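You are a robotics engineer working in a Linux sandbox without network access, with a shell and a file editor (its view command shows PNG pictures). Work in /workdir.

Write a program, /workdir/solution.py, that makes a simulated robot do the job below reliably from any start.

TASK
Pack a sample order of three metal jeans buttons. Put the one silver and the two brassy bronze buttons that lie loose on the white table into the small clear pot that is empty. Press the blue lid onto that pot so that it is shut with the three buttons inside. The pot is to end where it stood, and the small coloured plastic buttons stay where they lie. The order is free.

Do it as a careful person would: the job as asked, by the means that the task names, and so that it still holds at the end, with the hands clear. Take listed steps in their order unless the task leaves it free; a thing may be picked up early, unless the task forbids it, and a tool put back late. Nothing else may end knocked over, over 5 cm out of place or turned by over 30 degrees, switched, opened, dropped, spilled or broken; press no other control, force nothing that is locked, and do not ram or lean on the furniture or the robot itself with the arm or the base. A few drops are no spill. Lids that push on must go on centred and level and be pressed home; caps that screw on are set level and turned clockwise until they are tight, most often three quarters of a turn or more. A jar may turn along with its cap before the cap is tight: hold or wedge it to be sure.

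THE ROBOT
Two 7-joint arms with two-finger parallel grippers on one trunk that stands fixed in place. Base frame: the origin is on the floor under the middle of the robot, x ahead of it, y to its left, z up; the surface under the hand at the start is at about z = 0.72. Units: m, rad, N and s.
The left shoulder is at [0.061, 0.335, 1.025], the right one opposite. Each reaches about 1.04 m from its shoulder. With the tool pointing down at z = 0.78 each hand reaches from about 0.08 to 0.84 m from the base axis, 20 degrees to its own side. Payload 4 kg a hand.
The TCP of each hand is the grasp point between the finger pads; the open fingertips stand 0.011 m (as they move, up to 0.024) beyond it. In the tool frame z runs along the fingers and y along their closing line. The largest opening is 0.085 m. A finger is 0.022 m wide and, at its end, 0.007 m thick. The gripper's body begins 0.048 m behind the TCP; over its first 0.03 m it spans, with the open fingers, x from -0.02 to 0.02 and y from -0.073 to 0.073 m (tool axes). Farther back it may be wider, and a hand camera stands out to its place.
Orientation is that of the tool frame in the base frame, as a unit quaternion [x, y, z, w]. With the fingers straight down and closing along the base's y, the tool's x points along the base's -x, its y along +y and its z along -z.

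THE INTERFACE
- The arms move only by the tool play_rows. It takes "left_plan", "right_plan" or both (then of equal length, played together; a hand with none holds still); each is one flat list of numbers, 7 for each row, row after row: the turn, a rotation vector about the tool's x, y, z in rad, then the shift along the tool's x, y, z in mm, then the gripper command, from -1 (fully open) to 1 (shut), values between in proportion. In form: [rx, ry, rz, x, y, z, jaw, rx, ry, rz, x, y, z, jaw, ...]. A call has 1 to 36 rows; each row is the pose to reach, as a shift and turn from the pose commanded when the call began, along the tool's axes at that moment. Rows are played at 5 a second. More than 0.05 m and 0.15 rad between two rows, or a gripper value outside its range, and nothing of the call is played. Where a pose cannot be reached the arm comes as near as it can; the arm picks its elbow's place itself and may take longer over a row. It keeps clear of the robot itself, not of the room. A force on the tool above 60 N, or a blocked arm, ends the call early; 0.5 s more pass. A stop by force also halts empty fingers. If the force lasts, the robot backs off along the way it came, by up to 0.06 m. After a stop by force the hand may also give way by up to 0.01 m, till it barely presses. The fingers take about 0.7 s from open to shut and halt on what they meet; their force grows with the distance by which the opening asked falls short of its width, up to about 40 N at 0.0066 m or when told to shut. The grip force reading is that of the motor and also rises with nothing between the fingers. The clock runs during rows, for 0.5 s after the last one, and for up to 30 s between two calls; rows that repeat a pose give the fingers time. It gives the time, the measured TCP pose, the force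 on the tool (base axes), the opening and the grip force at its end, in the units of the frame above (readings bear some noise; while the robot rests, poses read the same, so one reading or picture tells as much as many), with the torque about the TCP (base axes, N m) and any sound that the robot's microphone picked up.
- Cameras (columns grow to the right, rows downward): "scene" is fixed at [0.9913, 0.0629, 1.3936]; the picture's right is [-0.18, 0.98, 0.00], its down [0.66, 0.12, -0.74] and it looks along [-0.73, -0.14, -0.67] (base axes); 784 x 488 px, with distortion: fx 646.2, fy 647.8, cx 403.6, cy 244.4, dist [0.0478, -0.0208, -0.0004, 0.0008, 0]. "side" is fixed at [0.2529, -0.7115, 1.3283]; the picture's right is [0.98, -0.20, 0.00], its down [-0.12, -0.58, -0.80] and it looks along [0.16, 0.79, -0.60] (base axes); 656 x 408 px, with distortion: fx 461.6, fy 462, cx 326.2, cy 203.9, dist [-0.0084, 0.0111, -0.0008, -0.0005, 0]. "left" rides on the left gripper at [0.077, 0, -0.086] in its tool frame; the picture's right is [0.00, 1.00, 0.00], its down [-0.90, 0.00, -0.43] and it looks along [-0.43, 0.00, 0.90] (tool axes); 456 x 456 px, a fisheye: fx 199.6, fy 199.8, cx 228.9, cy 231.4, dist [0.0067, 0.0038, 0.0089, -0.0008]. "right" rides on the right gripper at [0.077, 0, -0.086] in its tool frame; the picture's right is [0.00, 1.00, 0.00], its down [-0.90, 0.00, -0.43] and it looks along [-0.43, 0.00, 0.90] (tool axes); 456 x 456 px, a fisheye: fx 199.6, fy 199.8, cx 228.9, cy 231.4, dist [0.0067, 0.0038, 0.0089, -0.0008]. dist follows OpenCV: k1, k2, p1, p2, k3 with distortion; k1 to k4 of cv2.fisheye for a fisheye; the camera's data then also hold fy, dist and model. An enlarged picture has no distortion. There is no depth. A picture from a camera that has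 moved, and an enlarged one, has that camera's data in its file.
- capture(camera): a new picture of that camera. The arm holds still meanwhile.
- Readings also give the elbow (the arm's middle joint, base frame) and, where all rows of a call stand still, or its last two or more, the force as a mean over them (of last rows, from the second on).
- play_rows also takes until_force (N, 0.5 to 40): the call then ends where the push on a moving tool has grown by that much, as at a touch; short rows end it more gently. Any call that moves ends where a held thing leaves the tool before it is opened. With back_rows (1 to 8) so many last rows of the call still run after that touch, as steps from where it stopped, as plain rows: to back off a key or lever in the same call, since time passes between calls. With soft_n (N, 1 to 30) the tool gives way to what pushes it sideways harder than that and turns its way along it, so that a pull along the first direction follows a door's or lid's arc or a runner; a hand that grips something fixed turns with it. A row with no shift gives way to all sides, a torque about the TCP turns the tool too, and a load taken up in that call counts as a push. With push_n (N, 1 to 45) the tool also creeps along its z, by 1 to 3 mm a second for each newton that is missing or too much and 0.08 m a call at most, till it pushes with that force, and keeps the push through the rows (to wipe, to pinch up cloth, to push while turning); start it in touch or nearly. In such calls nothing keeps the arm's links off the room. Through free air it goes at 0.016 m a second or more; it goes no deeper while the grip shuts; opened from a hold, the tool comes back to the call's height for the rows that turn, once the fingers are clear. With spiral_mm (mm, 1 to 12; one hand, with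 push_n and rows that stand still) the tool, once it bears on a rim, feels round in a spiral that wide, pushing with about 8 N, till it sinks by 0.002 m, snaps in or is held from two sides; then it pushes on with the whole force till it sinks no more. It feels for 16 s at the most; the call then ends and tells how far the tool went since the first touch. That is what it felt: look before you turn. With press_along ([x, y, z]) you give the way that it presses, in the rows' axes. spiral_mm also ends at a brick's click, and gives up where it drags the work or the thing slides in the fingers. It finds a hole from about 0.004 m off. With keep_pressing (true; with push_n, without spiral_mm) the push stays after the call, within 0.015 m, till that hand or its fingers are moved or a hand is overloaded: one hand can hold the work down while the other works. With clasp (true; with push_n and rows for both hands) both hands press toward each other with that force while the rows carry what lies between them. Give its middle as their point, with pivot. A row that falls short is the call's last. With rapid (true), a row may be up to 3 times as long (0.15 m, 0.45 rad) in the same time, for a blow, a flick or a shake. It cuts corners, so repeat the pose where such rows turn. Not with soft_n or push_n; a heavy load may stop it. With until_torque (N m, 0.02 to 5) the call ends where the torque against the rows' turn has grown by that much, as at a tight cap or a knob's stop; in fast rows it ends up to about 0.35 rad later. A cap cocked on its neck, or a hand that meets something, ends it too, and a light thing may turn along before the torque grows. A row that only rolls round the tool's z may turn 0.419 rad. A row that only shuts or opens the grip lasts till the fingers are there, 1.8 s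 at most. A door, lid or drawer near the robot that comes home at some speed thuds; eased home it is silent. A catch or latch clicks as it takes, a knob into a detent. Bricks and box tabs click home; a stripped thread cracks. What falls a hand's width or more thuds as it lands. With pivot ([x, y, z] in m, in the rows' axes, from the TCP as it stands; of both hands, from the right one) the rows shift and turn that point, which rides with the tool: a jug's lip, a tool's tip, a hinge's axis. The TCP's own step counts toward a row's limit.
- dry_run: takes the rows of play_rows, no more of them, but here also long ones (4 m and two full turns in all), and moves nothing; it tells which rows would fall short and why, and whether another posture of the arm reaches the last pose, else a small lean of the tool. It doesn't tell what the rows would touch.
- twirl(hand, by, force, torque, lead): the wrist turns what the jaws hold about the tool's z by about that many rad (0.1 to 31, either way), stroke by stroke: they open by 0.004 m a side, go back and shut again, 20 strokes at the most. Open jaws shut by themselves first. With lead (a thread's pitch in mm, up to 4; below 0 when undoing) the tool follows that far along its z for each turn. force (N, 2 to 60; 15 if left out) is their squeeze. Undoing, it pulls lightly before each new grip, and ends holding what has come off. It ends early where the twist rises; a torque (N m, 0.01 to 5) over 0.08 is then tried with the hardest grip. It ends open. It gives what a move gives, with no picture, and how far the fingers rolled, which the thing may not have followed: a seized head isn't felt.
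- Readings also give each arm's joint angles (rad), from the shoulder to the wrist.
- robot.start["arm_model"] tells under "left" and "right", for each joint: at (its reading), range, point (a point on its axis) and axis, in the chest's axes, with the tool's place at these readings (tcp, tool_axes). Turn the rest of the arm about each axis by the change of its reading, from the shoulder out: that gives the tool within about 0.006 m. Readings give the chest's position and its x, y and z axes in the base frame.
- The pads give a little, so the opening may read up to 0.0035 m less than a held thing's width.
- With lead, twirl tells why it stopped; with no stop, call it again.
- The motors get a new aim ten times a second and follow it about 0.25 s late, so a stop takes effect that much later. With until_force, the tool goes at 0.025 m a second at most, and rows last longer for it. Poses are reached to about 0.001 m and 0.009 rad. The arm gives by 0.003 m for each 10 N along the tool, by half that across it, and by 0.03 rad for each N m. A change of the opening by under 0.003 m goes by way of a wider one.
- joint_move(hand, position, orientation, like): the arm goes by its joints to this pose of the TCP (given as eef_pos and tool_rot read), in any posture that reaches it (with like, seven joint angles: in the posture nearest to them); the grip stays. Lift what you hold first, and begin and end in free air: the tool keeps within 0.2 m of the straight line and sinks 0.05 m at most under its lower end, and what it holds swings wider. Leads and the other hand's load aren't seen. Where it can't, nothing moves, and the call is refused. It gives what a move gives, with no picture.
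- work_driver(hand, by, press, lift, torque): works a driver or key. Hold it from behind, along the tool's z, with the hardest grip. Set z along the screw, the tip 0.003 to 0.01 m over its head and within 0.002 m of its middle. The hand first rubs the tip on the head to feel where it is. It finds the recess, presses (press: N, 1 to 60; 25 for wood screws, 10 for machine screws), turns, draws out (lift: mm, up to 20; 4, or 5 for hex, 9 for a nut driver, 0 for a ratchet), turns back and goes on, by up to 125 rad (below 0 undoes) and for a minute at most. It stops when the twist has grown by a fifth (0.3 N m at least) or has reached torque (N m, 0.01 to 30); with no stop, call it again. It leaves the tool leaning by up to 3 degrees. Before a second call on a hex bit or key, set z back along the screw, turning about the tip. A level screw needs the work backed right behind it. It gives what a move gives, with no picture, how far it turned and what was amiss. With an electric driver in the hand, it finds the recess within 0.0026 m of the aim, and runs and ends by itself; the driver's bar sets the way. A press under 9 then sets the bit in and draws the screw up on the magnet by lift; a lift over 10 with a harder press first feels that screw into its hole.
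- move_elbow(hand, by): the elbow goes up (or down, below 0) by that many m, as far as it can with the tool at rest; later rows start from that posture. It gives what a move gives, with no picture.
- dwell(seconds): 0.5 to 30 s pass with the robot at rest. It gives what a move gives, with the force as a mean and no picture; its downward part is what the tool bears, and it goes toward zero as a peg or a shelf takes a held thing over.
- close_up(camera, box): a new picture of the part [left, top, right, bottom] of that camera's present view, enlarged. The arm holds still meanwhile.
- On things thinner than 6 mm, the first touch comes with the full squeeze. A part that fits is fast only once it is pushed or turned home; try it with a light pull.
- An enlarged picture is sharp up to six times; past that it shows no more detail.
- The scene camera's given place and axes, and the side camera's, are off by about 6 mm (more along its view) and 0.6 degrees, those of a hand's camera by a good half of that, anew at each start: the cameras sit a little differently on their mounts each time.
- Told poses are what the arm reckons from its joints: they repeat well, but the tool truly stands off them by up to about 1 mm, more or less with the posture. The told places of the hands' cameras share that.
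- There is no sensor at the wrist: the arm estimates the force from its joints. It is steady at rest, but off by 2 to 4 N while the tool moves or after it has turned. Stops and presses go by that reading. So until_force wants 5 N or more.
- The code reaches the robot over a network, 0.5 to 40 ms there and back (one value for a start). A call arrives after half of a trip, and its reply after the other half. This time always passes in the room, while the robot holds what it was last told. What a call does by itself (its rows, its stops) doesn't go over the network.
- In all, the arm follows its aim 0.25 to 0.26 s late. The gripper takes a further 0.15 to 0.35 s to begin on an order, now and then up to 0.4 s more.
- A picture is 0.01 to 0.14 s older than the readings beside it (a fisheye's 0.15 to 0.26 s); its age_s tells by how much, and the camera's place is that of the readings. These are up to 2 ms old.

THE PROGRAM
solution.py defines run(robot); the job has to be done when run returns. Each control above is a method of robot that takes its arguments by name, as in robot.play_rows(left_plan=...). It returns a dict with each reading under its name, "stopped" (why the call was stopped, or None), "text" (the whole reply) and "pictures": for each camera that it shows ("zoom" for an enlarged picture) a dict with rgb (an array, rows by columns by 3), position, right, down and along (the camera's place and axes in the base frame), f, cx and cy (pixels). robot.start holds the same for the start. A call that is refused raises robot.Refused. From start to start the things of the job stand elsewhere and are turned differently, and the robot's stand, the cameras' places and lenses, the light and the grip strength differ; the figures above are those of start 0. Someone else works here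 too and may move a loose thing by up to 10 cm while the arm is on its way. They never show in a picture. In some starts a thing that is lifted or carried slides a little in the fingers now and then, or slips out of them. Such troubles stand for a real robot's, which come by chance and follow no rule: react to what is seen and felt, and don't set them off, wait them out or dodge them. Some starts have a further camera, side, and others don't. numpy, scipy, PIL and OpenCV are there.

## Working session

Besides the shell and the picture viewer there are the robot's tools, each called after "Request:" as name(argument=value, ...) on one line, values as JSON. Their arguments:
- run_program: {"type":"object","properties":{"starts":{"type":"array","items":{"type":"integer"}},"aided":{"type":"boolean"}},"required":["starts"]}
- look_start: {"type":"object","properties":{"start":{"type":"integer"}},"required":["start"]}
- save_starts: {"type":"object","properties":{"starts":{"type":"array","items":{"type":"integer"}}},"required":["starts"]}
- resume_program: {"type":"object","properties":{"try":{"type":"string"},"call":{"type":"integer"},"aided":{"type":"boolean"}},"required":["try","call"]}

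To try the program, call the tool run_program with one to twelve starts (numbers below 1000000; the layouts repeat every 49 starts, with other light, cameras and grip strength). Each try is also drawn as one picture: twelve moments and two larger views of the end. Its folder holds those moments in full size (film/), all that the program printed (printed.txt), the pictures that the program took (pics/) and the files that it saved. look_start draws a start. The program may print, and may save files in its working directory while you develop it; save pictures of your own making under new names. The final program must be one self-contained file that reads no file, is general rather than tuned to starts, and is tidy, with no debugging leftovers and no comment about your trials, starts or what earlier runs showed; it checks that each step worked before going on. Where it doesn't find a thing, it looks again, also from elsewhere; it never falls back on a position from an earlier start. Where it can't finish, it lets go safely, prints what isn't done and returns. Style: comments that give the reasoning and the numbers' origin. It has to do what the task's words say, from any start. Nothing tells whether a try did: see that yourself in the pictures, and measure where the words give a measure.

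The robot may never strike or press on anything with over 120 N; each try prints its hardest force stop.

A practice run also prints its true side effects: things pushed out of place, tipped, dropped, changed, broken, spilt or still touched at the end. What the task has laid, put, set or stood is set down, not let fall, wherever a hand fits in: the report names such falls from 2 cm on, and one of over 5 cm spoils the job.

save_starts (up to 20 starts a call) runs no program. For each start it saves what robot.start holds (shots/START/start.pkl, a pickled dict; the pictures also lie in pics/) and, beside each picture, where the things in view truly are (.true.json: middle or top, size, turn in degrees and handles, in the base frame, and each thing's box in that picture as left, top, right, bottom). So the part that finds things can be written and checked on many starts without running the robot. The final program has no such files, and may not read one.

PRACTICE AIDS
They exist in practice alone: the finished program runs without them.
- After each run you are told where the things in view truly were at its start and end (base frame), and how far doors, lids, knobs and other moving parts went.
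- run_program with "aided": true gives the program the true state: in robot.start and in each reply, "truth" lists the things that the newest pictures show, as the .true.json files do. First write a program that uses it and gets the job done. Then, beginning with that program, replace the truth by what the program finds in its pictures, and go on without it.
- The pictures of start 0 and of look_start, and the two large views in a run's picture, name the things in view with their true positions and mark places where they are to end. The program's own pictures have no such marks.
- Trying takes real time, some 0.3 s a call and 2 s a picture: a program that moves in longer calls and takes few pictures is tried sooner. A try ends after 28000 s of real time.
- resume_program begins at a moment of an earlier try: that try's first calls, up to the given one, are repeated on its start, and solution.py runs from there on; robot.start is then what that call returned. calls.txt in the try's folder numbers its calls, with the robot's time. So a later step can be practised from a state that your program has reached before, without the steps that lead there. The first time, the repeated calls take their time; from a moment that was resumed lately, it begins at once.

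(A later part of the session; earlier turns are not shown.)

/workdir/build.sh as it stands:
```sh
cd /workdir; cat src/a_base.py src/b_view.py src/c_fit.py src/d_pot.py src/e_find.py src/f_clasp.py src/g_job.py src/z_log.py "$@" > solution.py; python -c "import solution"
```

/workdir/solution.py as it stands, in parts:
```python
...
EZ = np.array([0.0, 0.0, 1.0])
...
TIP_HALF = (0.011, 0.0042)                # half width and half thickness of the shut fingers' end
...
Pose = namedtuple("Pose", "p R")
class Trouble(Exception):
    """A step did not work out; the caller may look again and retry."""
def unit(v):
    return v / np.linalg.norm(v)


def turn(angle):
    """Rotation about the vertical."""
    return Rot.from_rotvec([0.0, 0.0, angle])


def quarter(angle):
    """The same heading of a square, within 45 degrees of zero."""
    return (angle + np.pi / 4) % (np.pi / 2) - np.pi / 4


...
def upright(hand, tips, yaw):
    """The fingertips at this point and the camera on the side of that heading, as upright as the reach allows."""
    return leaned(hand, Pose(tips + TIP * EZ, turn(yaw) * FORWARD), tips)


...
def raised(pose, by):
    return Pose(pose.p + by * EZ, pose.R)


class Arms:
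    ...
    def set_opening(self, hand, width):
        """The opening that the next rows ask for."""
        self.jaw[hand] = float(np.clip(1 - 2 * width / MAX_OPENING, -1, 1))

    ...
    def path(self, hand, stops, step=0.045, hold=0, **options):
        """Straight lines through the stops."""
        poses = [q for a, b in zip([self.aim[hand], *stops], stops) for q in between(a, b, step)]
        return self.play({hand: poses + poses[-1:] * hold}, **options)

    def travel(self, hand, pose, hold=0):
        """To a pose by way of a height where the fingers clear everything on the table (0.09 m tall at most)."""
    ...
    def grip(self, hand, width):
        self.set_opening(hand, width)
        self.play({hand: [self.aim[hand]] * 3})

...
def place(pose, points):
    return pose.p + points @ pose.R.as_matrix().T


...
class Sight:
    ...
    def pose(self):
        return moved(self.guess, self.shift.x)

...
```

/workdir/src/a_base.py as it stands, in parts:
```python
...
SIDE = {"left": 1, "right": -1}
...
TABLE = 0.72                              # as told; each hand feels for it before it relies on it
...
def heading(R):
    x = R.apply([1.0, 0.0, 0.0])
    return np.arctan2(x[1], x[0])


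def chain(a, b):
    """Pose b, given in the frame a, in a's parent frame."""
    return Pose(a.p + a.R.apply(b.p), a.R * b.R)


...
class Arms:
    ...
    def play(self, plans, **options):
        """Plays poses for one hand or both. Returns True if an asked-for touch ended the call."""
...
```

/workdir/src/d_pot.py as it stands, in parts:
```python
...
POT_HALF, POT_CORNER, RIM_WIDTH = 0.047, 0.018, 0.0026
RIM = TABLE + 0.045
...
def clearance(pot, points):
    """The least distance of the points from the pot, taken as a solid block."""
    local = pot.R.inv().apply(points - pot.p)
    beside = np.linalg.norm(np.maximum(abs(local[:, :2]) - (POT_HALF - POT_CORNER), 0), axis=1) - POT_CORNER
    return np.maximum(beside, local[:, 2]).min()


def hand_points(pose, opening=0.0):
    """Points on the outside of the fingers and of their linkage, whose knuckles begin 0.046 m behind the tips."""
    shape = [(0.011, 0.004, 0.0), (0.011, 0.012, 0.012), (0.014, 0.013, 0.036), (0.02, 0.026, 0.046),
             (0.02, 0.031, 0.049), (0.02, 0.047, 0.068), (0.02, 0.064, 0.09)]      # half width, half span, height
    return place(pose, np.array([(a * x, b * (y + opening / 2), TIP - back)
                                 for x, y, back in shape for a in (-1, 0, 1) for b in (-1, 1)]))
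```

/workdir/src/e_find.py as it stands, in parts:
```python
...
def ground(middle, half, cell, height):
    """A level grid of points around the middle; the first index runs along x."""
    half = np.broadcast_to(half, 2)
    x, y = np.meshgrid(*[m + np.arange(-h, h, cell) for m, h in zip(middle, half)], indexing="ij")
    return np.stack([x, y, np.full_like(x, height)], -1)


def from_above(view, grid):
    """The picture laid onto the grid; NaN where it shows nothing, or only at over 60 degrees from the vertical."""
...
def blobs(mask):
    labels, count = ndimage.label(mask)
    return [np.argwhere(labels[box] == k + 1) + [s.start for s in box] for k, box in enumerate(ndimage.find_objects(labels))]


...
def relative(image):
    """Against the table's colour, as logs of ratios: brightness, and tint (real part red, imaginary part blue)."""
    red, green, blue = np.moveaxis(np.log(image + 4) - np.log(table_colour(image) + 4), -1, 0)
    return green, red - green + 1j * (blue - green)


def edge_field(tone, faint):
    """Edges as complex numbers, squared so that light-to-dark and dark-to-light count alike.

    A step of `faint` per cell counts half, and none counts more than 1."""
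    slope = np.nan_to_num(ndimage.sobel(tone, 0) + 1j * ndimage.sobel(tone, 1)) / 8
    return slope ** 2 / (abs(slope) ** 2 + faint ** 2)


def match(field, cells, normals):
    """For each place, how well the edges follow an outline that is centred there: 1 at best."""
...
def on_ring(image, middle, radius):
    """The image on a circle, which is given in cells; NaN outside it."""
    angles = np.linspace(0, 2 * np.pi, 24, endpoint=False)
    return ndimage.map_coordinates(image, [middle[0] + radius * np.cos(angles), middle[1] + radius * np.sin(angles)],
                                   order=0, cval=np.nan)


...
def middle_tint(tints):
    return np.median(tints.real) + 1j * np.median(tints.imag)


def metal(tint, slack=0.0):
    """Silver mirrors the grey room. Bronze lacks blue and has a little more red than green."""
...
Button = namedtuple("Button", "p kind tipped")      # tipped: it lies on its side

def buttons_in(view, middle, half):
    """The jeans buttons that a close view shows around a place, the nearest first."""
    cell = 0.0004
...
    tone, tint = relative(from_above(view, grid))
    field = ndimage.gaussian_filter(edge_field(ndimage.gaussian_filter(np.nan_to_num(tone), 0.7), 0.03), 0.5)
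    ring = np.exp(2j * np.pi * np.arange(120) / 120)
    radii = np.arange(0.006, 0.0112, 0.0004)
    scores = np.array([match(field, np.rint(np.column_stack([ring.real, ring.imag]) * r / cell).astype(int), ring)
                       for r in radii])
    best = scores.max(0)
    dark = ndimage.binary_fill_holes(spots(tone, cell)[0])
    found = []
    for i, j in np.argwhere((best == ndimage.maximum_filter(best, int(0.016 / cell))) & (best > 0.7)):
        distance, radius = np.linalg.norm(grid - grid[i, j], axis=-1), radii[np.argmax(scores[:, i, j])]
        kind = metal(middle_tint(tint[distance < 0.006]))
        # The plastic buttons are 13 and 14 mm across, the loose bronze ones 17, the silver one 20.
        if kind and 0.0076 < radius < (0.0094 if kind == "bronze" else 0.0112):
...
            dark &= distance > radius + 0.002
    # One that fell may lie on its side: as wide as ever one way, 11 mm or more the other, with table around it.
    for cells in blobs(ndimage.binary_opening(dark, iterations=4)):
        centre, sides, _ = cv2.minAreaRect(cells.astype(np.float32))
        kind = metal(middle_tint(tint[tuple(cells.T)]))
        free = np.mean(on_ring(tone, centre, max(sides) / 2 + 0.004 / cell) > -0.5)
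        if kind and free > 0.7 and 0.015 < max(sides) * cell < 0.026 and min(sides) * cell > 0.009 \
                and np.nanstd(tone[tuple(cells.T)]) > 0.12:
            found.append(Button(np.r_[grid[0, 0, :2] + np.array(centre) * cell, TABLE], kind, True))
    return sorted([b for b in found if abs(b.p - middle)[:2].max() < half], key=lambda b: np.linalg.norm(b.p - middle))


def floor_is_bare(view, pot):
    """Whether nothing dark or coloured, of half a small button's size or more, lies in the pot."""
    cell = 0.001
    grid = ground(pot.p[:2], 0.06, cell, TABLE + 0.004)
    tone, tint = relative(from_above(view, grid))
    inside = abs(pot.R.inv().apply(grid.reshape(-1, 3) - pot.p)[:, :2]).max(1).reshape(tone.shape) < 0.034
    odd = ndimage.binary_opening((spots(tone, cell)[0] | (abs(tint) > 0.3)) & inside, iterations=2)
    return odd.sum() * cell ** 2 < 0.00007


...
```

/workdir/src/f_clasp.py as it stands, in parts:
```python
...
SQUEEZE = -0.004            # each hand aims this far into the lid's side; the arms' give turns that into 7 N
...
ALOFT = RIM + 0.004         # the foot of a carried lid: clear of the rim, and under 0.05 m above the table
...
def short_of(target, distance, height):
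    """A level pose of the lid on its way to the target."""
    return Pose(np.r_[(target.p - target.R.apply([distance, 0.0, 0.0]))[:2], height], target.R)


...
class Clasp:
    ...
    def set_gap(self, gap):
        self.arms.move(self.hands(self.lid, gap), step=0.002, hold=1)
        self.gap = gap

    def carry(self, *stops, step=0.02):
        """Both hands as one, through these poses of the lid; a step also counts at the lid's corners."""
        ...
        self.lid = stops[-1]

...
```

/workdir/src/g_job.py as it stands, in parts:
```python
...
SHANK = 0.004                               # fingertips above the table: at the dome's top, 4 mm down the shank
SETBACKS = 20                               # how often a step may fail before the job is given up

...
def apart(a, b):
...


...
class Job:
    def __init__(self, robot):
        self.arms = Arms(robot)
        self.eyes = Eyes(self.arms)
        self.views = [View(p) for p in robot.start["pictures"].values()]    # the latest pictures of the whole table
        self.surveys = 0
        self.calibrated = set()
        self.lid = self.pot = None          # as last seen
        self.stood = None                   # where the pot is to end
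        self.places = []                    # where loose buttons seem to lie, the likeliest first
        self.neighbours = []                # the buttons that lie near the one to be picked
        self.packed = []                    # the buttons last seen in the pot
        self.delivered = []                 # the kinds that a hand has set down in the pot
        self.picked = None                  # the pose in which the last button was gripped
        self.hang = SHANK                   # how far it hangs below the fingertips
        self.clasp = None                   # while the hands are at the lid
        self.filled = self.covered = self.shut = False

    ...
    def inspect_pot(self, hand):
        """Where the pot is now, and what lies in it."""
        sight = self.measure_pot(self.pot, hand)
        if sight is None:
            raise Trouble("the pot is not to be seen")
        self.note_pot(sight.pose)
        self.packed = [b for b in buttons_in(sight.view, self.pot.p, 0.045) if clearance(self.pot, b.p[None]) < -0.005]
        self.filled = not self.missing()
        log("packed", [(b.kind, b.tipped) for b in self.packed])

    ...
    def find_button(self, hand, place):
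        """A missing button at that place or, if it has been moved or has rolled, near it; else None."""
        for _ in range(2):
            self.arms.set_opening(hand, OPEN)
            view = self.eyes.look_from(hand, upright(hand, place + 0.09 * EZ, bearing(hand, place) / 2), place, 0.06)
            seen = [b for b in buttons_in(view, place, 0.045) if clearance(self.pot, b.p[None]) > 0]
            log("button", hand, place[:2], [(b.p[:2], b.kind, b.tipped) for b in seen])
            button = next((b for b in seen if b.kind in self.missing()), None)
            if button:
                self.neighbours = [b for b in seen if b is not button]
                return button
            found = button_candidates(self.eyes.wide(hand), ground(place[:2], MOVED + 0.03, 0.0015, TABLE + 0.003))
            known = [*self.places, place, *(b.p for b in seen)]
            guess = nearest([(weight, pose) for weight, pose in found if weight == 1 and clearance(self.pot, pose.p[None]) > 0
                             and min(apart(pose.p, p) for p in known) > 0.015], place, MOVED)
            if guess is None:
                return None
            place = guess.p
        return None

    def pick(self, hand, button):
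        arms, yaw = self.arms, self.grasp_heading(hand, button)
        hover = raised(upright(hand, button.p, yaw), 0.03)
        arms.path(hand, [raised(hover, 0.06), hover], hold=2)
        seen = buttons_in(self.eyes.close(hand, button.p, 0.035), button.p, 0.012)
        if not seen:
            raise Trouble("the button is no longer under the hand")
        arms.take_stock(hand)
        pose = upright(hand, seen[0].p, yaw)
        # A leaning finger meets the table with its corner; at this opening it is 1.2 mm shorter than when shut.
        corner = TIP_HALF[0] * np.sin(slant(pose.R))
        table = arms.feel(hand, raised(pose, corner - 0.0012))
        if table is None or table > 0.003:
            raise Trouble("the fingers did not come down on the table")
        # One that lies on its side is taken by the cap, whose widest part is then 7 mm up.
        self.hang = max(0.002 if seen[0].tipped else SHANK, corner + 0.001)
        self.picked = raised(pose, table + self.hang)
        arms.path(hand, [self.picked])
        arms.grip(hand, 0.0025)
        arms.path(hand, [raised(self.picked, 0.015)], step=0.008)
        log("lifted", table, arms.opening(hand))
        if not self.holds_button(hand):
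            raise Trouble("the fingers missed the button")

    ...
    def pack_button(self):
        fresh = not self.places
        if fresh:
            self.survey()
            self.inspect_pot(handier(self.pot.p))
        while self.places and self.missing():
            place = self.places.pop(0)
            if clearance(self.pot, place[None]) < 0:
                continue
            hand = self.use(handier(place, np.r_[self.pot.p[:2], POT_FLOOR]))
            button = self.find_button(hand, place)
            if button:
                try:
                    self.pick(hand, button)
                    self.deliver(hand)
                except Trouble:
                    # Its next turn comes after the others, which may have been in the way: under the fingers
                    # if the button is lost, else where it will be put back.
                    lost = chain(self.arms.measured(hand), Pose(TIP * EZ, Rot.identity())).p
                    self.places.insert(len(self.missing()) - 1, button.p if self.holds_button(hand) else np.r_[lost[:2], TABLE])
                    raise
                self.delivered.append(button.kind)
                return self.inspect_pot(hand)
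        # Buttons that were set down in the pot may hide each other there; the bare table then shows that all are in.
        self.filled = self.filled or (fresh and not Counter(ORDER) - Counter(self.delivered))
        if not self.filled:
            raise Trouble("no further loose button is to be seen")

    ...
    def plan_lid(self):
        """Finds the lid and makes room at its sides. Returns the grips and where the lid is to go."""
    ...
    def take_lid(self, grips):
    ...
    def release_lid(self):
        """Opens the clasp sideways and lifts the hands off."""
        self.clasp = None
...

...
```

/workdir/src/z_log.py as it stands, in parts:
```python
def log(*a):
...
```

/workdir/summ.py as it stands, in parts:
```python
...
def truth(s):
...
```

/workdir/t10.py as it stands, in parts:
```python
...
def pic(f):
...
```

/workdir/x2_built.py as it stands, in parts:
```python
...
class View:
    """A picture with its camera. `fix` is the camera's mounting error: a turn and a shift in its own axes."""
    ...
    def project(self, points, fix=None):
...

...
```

View /workdir/v/a.png

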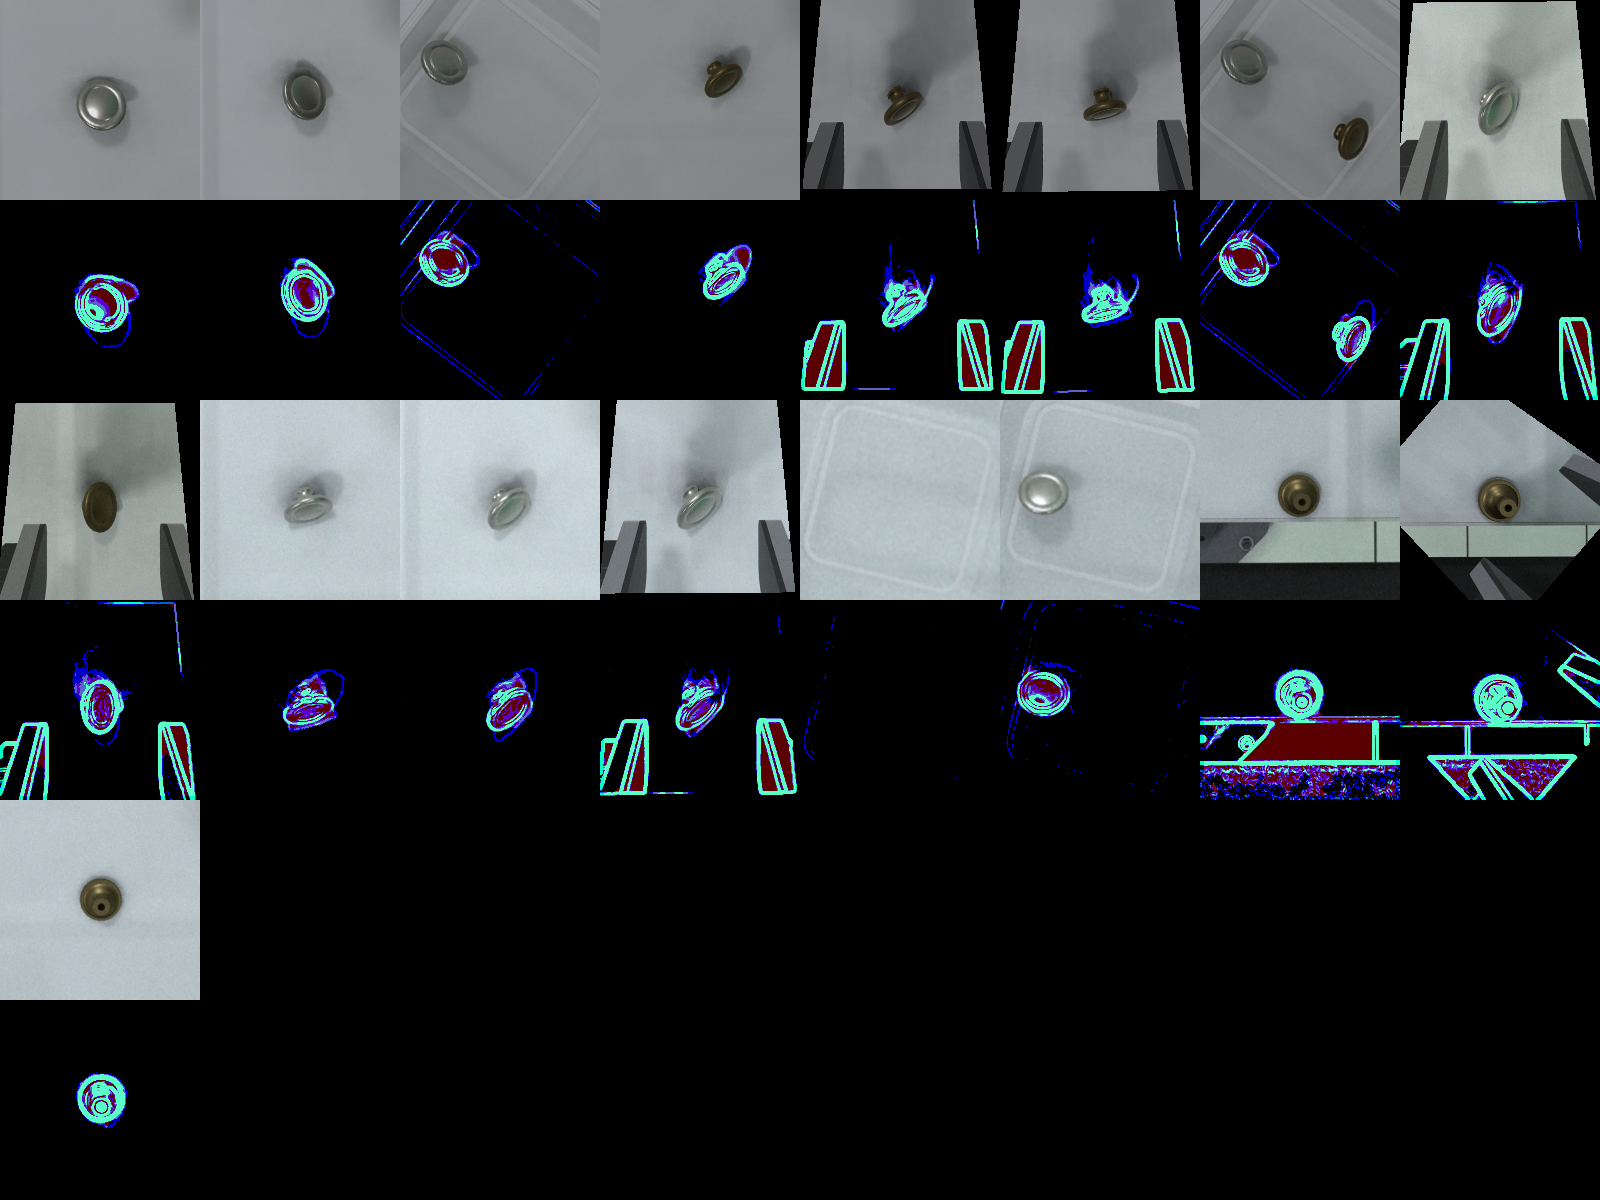

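```bash
cd /workdir; python - <<'E'
p='src/e_find.py'; s=open(p).read()
old=s[s.index("def buttons_in("):s.index("def floor_is_bare(")]
new='''def buttons_in(view, middle, half):
    """The jeans buttons that a close view shows around a place, the nearest first."""
    cell = 0.0004
    grid = ground(middle[:2], half + 0.018, cell, TABLE + 0.002)        # the height of a cap's edge
    tone, tint = relative(from_above(view, grid))
    field = ndimage.gaussian_filter(edge_field(ndimage.gaussian_filter(np.nan_to_num(tone), 0.7), 0.03), 0.5)
    ring = np.exp(2j * np.pi * np.arange(120) / 120)
    radii = np.arange(0.006, 0.0112, 0.0004)
    scores = np.array([match(field, np.rint(np.column_stack([ring.real, ring.imag]) * r / cell).astype(int), ring)
                       for r in radii])
    best = scores.max(0)
    # Metal has sharper edges than most shadows: over 5 % from cell to cell.
    sharp = ndimage.gaussian_gradient_magnitude(np.nan_to_num(tone), 1.0)
    things = ndimage.binary_fill_holes(ndimage.binary_closing(sharp > 0.05, iterations=4))
    found = []
    for i, j in np.argwhere((best == ndimage.maximum_filter(best, int(0.016 / cell))) & (best > 0.7)):
        distance, radius = np.linalg.norm(grid - grid[i, j], axis=-1), radii[np.argmax(scores[:, i, j])]
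        kind = metal(middle_tint(tint[distance < 0.006]))
        # The plastic buttons are 13 and 14 mm across, the loose bronze ones 17, the silver one 20.
        if kind and 0.0076 < radius < (0.0094 if kind == "bronze" else 0.0112):
            found.append(Button(np.r_[grid[i, j, :2], TABLE], kind, False))
            things &= distance > radius + 0.002
    # One that fell may lie on its side: as wide as ever one way, 11 mm or more the other, with table around it.
    for cells in blobs(ndimage.binary_opening(things, iterations=5)):
        sides = np.array(cv2.minAreaRect(cells.astype(np.float32))[1]) * cell
        centre = np.average(cells, 0, np.minimum(sharp[tuple(cells.T)], 0.2) ** 2)
        core = cells[np.linalg.norm(cells - centre, axis=1) < 0.005 / cell]
        if 0.015 < sides.max() < 0.031 and sides.min() > 0.009 and np.mean(on_ring(tone, centre, 0.015 / cell) > -0.6) > 0.7:
            kind = metal(middle_tint(tint[tuple(core.T)])) if len(core) else None
            if kind:
                found.append(Button(np.r_[grid[0, 0, :2] + centre * cell, TABLE], kind, True))
    return sorted([b for b in found if abs(b.p - middle)[:2].max() < half], key=lambda b: np.linalg.norm(b.p - middle))


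'''
open(p,'w').write(s.replace(old,new))
E
sh build.sh; python t11.py; python t10.py | grep -v '^ '; cat > t13.py <<'E'
# all zoom pictures of full runs: what buttons_in reports at the picture's middle
import glob,sys
from t10 import *
ims=[]
for run in sys.argv[1:]:
  for f in sorted(glob.glob(run+'/pics/*_zoom.png')):
    v=pic(f); d=v.data; h,w=v.rgb.shape[:2]
    ray=np.array(d['along'])+d['right']*(w/2-d['cx'])/d['f']+d['down']*(h/2-d['cy'])/d['f']
    c=d['position']+ray*(TABLE-d['position'][2])/ray[2]
    for b in buttons_in(v,c,.045):
        if b.tipped:
            print(f[5:],b.p[:2].round(3),b.kind)
            ims.append(np.nan_to_num(from_above(v,ground(b.p[:2],.04,.0004,TABLE+.002)))[::-1,::-1].astype(np.uint8)[:200,:200])
if ims:
    ims=ims[:40]; ims+=[0*ims[0]]*(-len(ims)%8)
    Image.fromarray(np.vstack([np.hstack(ims[i:i+8]) for i in range(0,len(ims),8)])).save('v/a.png')
E
time python t13.py runs/031_start* runs/026_start*
```

```text
033_start100 7 0.06 MISS 20 mm jeans button [0.485, -0.223, 0.725] 134 []
033_start100 11 0.06 MISS 20 mm jeans button [0.499, -0.221, 0.725] 137 []
033_start100 12 0.035 MISS 20 mm jeans button [0.499, -0.221, 0.725] 137 []
033_start100 24 0.08 MISS 20 mm jeans button [0.489, 0.012, 0.728] 137 []
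033_start115 21 0.08 MISS 20 mm jeans button [0.536, 0.044, 0.728] 133 []
033_start51/ 4 0.06 MISS 20 mm jeans button [0.499, -0.231, 0.725] 137 []
101 6
031_start17/pics/185_zoom.png [0.401 0.122] silver
031_start2/pics/115_zoom.png [ 0.487 -0.014] bronze
031_start2/pics/129_zoom.png [ 0.485 -0.012] bronze
031_start2/pics/137_zoom.png [ 0.487 -0.014] bronze
031_start2/pics/153_zoom.png [ 0.488 -0.018] bronze
031_start2/pics/160_zoom.png [ 0.487 -0.018] bronze
031_start2/pics/181_zoom.png [ 0.488 -0.014] bronze
031_start2/pics/207_zoom.png [ 0.487 -0.014] bronze
031_start2/pics/225_zoom.png [ 0.487 -0.014] bronze
031_start2/pics/250_zoom.png [ 0.487 -0.014] bronze
031_start2/pics/283_zoom.png [ 0.489 -0.02 ] bronze
031_start2/pics/284_zoom.png [ 0.493 -0.011] bronze
031_start3/pics/189_zoom.png [0.437 0.173] bronze
031_start9/pics/172_zoom.png [0.553 0.176] silver
031_start9/pics/182_zoom.png [ 0.61  -0.263] bronze
026_start0/pics/218_zoom.png [ 0.592 -0.032] silver
026_start17/pics/197_zoom.png [0.433 0.171] silver
026_start17/pics/207_zoom.png [0.576 0.011] silver
026_start17/pics/208_zoom.png [0.536 0.01 ] bronze
026_start5/pics/187_zoom.png [0.503 0.176] bronze
026_start5/pics/188_zoom.png [0.502 0.122] bronzeTraceback (most recent call last):
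  File "/workdir/t10.py", line 16, in <module>
    print(n,[(b.kind,b.across) for b in buttons_in(view,middle,half)])
                     ^^^^^^^^
AttributeError: 'Button' object has no attribute 'across'

real	1m1.335s
user	0m58.998s
sys	0m1.451s
```

```bash
cd /workdir; sed -i 's/b.across/b.tipped/' t10.py; python - <<'E'
p='src/e_find.py'; s=open(p).read()
old=s[s.index("def buttons_in("):s.index("def floor_is_bare(")]
new='''def flat_buttons(grid, tone, tint):
    """Those that lie flat show a circle. The plastic buttons are 13 and 14 mm across, the bronze ones 17, the silver 20."""
    cell = grid[1, 0, 0] - grid[0, 0, 0]
    field = ndimage.gaussian_filter(edge_field(ndimage.gaussian_filter(np.nan_to_num(tone), 0.7), 0.03), 0.5)
    ring = np.exp(2j * np.pi * np.arange(120) / 120)
    radii = np.arange(0.006, 0.0112, 0.0004)
    scores = np.array([match(field, np.rint(np.column_stack([ring.real, ring.imag]) * r / cell).astype(int), ring)
                       for r in radii])
    best, found = scores.max(0), []
    for i, j in np.argwhere((best == ndimage.maximum_filter(best, int(0.016 / cell))) & (best > 0.7)):
        kind = metal(middle_tint(tint[np.linalg.norm(grid - grid[i, j], axis=-1) < 0.006]))
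        if kind and 0.0076 < radii[np.argmax(scores[:, i, j])] < (0.0094 if kind == "bronze" else 0.0112):
            found.append(Button(np.r_[grid[i, j, :2], TABLE], kind, False))
    return found


def tipped_buttons(grid, tone, tint, step, known):
    """One that fell may lie on its side. It is then a patch of sharp edges, with the table around it.

    An edge counts from this `step` in brightness between cells. The patch may take in the rim of a hard shadow."""
    cell = grid[1, 0, 0] - grid[0, 0, 0]
    sharp = ndimage.gaussian_gradient_magnitude(np.nan_to_num(tone), 1.0)
    mask = ndimage.binary_fill_holes(ndimage.binary_closing(sharp > step, iterations=4))
    for button in known:
        mask &= np.linalg.norm(grid - button.p, axis=-1) > 0.012
    found = []
    for cells in blobs(ndimage.binary_opening(mask, iterations=5)):
        short, long = np.sort(cv2.minAreaRect(cells.astype(np.float32))[1]) * cell
        weights = np.minimum(sharp[tuple(cells.T)], 0.2) ** 2
        centre = np.average(cells, 0, weights)
        core = cells[np.argsort(np.linalg.norm(cells - centre, axis=1))[:int(0.00008 / cell ** 2)]]
        kind = metal(middle_tint(tint[tuple(core.T)]))
        if kind and 0.015 < long < 0.031 and short > 0.009 and weights.mean() > 0.05 ** 2 \\
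                and np.mean(on_ring(tone, centre, 0.015 / cell) > -0.6) > 0.7:
            found.append(Button(np.r_[grid[0, 0, :2] + centre * cell, TABLE], kind, True))
    return found


def buttons_in(view, middle, half):
    """The jeans buttons that a close view shows around a place, the nearest first."""
    grid = ground(middle[:2], half + 0.018, 0.0004, TABLE + 0.002)      # the height of a cap's edge
    tone, tint = relative(from_above(view, grid))
    found = flat_buttons(grid, tone, tint)
    for step in (0.06, 0.03):               # the first leaves out most shadows, the second still finds pale silver
        found += tipped_buttons(grid, tone, tint, step, found)
    return sorted([b for b in found if abs(b.p - middle)[:2].max() < half], key=lambda b: np.linalg.norm(b.p - middle))


'''
open(p,'w').write(s.replace(old,new))
E
sh build.sh; python t11.py; python t10.py | grep -v '^ '; python t13.py runs/031_start* runs/026_start* | grep -v 031_start2
```

```text
101 0
115 [('bronze', True)]
137 [('bronze', True), ('silver', False)]
160 [('bronze', True), ('bronze', False), ('silver', False)]
181 [('bronze', True), ('bronze', False), ('silver', False)]
225 [('bronze', True), ('bronze', False), ('silver', False)]
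250 [('bronze', True), ('bronze', False), ('silver', False)]
031_start17/pics/184_zoom.png [0.41  0.171] silver
031_start17/pics/194_zoom.png [0.576 0.01 ] silver
031_start17/pics/200_zoom.png [0.542 0.028] silver
031_start9/pics/172_zoom.png [0.55  0.176] silver
031_start9/pics/182_zoom.png [ 0.61  -0.263] bronze
026_start0/pics/218_zoom.png [ 0.591 -0.033] silver
026_start17/pics/197_zoom.png [0.434 0.172] silver
026_start17/pics/198_zoom.png [0.426 0.121] silver
026_start17/pics/207_zoom.png [0.576 0.011] silver
026_start17/pics/208_zoom.png [0.536 0.01 ] bronze
026_start5/pics/187_zoom.png [0.503 0.176] bronze
026_start5/pics/188_zoom.png [0.503 0.122] bronze
```

View /workdir/v/a.png

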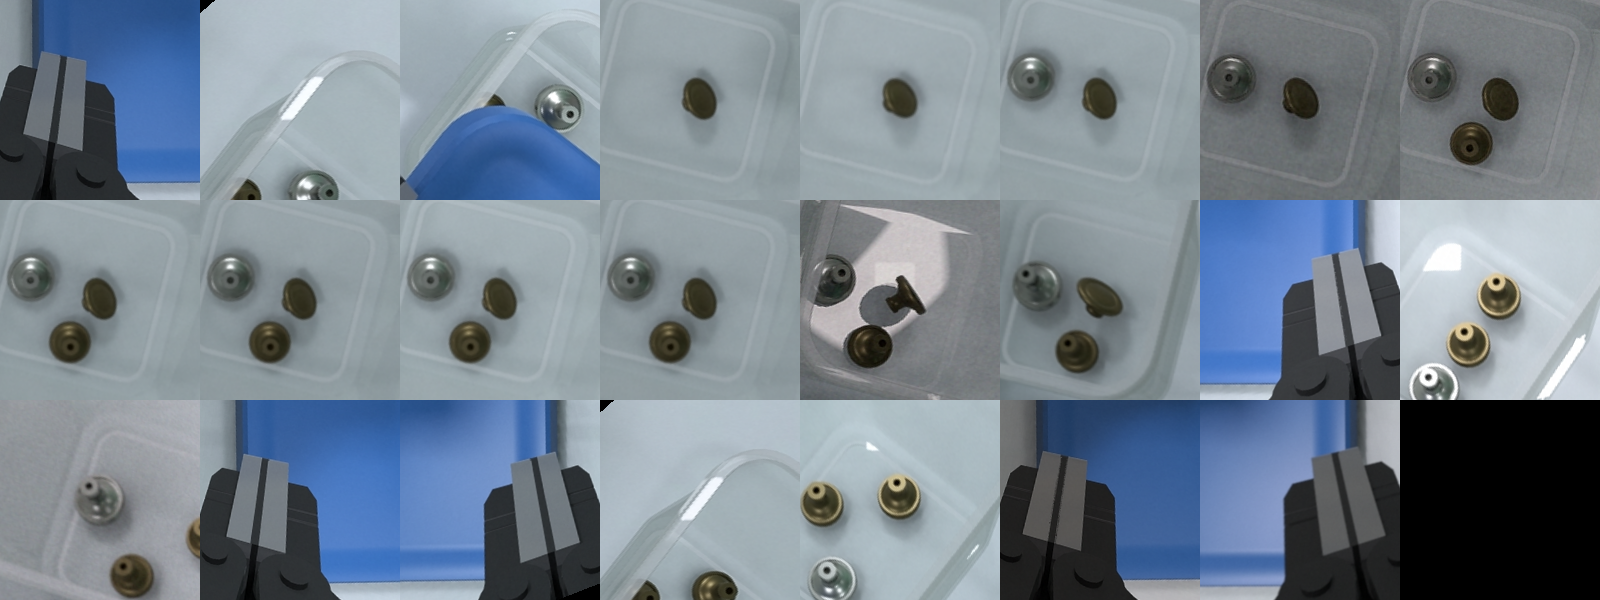

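```bash
cd /workdir; python - <<'E'
p='src/e_find.py'; s=open(p).read()
s=s.replace('''        if kind and 0.0076 < radii[np.argmax(scores[:, i, j])] < (0.0094 if kind == "bronze" else 0.0112):
            found.append(Button(np.r_[grid[i, j, :2], TABLE], kind, False))
''','''        radius = radii[np.argmax(scores[:, i, j])]
        if kind and radius > 0.0076:
            found.append(Button(np.r_[grid[i, j, :2], TABLE], "other" if kind == "bronze" and radius > 0.0094 else kind, False))
''')
s=s.replace('''"""Those that lie flat show a circle. The plastic buttons are 13 and 14 mm across, the bronze ones 17, the silver 20."""''',
'''"""Those that lie flat show a circle: 17 mm across in bronze, 20 in silver.

    The plastic buttons are 13 and 14 mm across, and the bronze ones of another order 20."""''')
s=s.replace('''        if kind and 0.015 < long < 0.031 and short > 0.009 and weights.mean() > 0.05 ** 2 \\
                and np.mean(on_ring(tone, centre, 0.015 / cell) > -0.6) > 0.7:
''','''        solid = weights.mean() > 0.05 ** 2 and np.mean(tone[tuple(cells.T)] < -0.2) > 0.2      # unlike glare or a crease
        if kind and solid and 0.015 < long < 0.031 and short > 0.009 and np.mean(on_ring(tone, centre, 0.015 / cell) > -0.6) > 0.7:
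''')
open(p,'w').write(s)

p='src/d_pot.py'; s=open(p).read()
s=s.replace('''def hand_points(''','''def inside(pot, point):
    """Whether a button there is in the pot. The wall slopes, so one outside it may lie a little under the rim."""
    return clearance(pot, point[None]) < -0.011


def hand_points(''')
open(p,'w').write(s)

p='src/g_job.py'; s=open(p).read()
s=s.replace('''        self.packed = [b for b in buttons_in(sight.view, self.pot.p, 0.045) if clearance(self.pot, b.p[None]) < -0.005]
''','''        # Glare in the pot may look like silver, so a kind counts only once a hand has lifted it.
        self.packed = [b for b in buttons_in(sight.view, self.pot.p, 0.045) if inside(self.pot, b.p) and b.kind in self.lifted]
''')
s=s.replace('''        self.delivered = []                 # the kinds''','''        self.lifted = []                    # the kinds that a hand has lifted off the table
        self.delivered = []                 # the kinds''')
s=s.replace("if clearance(self.pot, b.p[None]) > 0]","if not inside(self.pot, b.p)]")
s=s.replace("if weight == 1 and clearance(self.pot, pose.p[None]) > 0","if weight == 1 and not inside(self.pot, pose.p)")
s=s.replace("            if clearance(self.pot, place[None]) < 0:\n","            if inside(self.pot, place):\n")
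s=s.replace('''        arms.grip(hand, 0.0025)
        arms.path(hand, [raised(self.picked, 0.015)], step=0.008)
''','''        arms.grip(hand, 0.0025)
        self.lifted.append(button.kind)
        arms.path(hand, [raised(self.picked, 0.015)], step=0.008)
''')
s=s.replace('''            button = self.find_button(hand, place)
            if button:
''','''            button = self.find_button(hand, place)
            if button and clearance(self.pot, button.p[None]) < ELBOW_ROOM - 0.008:
                self.places.insert(0, button.p)
                return self.shove_pot(hand, button)
            if button:
''')
s=s.replace('''    def pick(self, hand, button):''','''    def shove_pot(self, hand, button):
        """Eases the pot away from a button that has fallen against it. The lid takes it back later."""
        ahead = unit((self.pot.p - button.p) * [1, 1, 0])
        yaw = quarter(np.arctan2(ahead[1], ahead[0]) / 2) * 2
        # The narrow side of the shut fingers pushes toward the pot's middle; their tips pass over the button.
        start, end = (upright(hand, button.p + ahead * d + 0.02 * EZ, yaw) for d in (-0.025, ELBOW_ROOM - TIP_HALF[0]))
        self.arms.set_opening(hand, 0.0)
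        self.arms.travel(hand, raised(start, 0.04))
        if self.arms.path(hand, [start], step=0.006, until_force=7):
            raise Trouble("the fingers did not get down beside the pot")
        self.arms.path(hand, [end, start, raised(start, 0.05)], step=0.005)
        self.pot = Pose(self.pot.p + ahead * (ELBOW_ROOM - clearance(self.pot, button.p[None])), self.pot.R)
        self.inspect_pot(hand)

    def pick(self, hand, button):''')
s=s.replace('''SETBACKS = 20 ''','''ELBOW_ROOM = 0.03                           # from a button to the pot; the fingers' linkage is 0.02 m wide on each side
SETBACKS = 20 ''')
open(p,'w').write(s)
E
sh build.sh; python t11.py; python t10.py | grep -v '^ '; python t13.py runs/031_start17 runs/026_start17 ; python - <<'E'
from solution import *
from summ import truth
out=[]
for s in range(30):
    T=truth(s); pot=[t for t in T if t['name']=='stock pot'][0]; lid=[t for t in T if t['name']=='pot lid'][0]
    P=Pose(np.r_[pot['centre'][:2],RIM],turn(np.radians(pot['yaw']))); L=Pose(np.r_[lid['centre'][:2],RIM],turn(0))
    B=np.array([t['centre'] for t in T if t['name'] in('20 mm jeans button','17 mm bronze jeans button')])
    d=min(apart(a,b) for a,b in itertools.combinations(B,2))
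    out.append((s,round(clearance(P,B)*1000),round(clearance(L,B)*1000),round(d*1000),tuple(pot['centre'][:2])))
print(*out)
E
```

```text
101 0
115 [('bronze', True)]
137 [('bronze', True), ('silver', False)]
160 [('bronze', True), ('bronze', False), ('silver', False)]
181 [('bronze', True), ('bronze', False), ('silver', False)]
225 [('bronze', True), ('bronze', False), ('silver', False)]
250 [('bronze', True), ('bronze', False), ('silver', False)]
031_start17/pics/184_zoom.png [0.41  0.171] silver
031_start17/pics/200_zoom.png [0.542 0.028] silver
026_start17/pics/197_zoom.png [0.434 0.172] silver
026_start17/pics/198_zoom.png [0.426 0.121] silver
026_start17/pics/208_zoom.png [0.536 0.01 ] bronze
(0, 146, 85, 89, (0.576, -0.052)) (1, 133, 100, 144, (0.546, -0.133)) (2, 144, 197, 205, (0.487, -0.011)) (3, 138, 127, 65, (0.54, -0.019)) (4, 175, 192, 91, (0.623, -0.033)) (5, 150, 114, 134, (0.647, -0.119)) (6, 123, 100, 157, (0.563, -0.105)) (7, 183, 111, 120, (0.564, -0.047)) (8, 180, 201, 149, (0.534, 0.052)) (9, 193, 313, 60, (0.59, -0.249)) (10, 81, 208, 82, (0.517, -0.022)) (11, 267, 273, 202, (0.722, 0.054)) (12, 133, 176, 177, (0.567, -0.19)) (13, 177, 108, 93, (0.506, -0.19)) (14, 223, 96, 161, (0.691, -0.135)) (15, 258, 166, 201, (0.637, -0.125)) (16, 187, 236, 65, (0.5, -0.111)) (17, 102, 147, 43, (0.522, 0.02)) (18, 231, 369, 63, (0.61, -0.121)) (19, 149, 273, 116, (0.575, -0.157)) (20, 130, 241, 52, (0.617, -0.294)) (21, 219, 164, 157, (0.675, -0.325)) (22, 130, 77, 230, (0.565, -0.179)) (23, 89, 175, 109, (0.562, -0.178)) (24, 136, 99, 144, (0.624, -0.309)) (25, 178, 271, 40, (0.561, -0.093)) (26, 333, 306, 151, (0.698, -0.181)) (27, 94, 261, 111, (0.55, -0.272)) (28, 151, 180, 147, (0.634, -0.183)) (29, 124, 189, 91, (0.53, -0.121))
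```

```bash
cd /workdir; cat > x7.py <<'E'


_run = run
def run(robot):
    import os
    start = int(os.getcwd().split("start")[-1])
    mode = MODES.get(start); log("MODE", mode)
    state = Counter(); jobs = []
    init = Job.__init__
    def keep(self, r): init(self, r); jobs.append(self)
    Job.__init__ = keep
    if mode and (mode == "hookfail" or mode.startswith("drop")):
        Job.missing = lambda self: []
        Job.pack_button = lambda self: setattr(self, "filled", True)
    if mode == "hookfail":
        hk = hooked
        def off(target, a, r, d): return hk(target, a + (0.012 if state["hooks"] in (1, 2, 3) else 0), r, d)
        globals()["hooked"] = off
        hl = Job.hook_lid
        def count(self, t): state["hooks"] += 1; return hl(self, t)
        Job.hook_lid = count
    if mode and mode.startswith("drop"):
        hl = Job.hook_lid
        def drop(self, t):
            state["hooks"] += 1
            if state["hooks"] == 1:
                c = self.clasp; dx, dy = [float(v) / 1000 for v in mode.split("_")[1:]]
                c.carry(short_of(Pose(c.lid.p, c.lid.R), 0.0, ALOFT))
                c.carry(short_of(t, 0.115, ALOFT))
                c.carry(chain(short_of(t, dx, ALOFT), Pose(np.array([0, dy, 0]), turn(0.05))))
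                c.set_gap(0.002); self.arms.play({h: [self.arms.aim[h]] * 3 for h in SIDE}); c.set_gap(SQUEEZE)
                log("DROPPED")
            return hl(self, t)
        Job.hook_lid = drop
    if mode == "wall":
        dl = Job.deliver
        def wall(self, hand):
            state["d"] += 1; n = state["d"]; arms = self.arms
            if n not in (1, 3, 5): return dl(self, hand)
            yaw = quarter(heading(self.pot.R))
            gap, z = {1: (.014, TABLE + self.hang + .001), 3: (.007, ALOFT + self.hang), 5: (.03, ALOFT + self.hang)}[n]
            goal = upright(hand, short_of(Pose(self.pot.p, turn(yaw)), POT_HALF + gap, z).p + turn(yaw).apply([0, .015, 0]), yaw)
            arms.path(hand, [raised(arms.aim[hand], .04), Pose(np.r_[goal.p[:2], ALOFT + .03], goal.R)], step=.03)
            arms.path(hand, [goal], step=.008, hold=1)
            if n != 5: arms.grip(hand, 0.014)
            raise Trouble("INJECTED %d" % n)
        Job.deliver = wall
    if mode == "moved":
        fp, pb, cp = Job.find_pot, Job.pack_button, Job.cover_pot
        def a(self):
            fp(self); self.places[:3] = [p + [dx, dy, 0] for p, (dx, dy) in zip(self.places, [(.07, .07), (0, -.095), (.09, -.02)])]
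        def b(self):
            state["p"] += 1
            if state["p"] == 2: self.pot = Pose(self.pot.p + [.06, -.07, 0], self.pot.R)
            pb(self)
        def c(self):
            state["c"] += 1
            if state["c"] == 1:
                self.lid = Pose(self.lid.p + [-.06, .07, 0], self.lid.R); self.pot = Pose(self.pot.p + [.04, -.05, 0], self.pot.R)
            cp(self)
        Job.find_pot, Job.pack_button, Job.cover_pot = a, b, c
    _run(robot)
    if mode == "pull" and jobs[0].shut:
        job = jobs[0]; grips, target = job.plan_lid(); job.take_lid(grips)
        for n in ("scene", "side"):
            with suppress(Exception): robot.close_up(camera=n, box=[int(v) for v in np.r_[View(robot.start["pictures"][n]).project(job.pot.p) - 70, View(robot.start["pictures"][n]).project(job.pot.p) + 70]])
        job.clasp.carry(raised(job.lid, 0.0005), step=.003); job.release_lid()


MODES = {12: "wall", 1: "moved", 13: "hookfail", 6: "drop_10_5", 20: "drop_40_0", 27: "drop_115_0", 29: "drop_75_0", 21: "pull"}
E
sh build.sh x7.py
```

```text
(no output)
```

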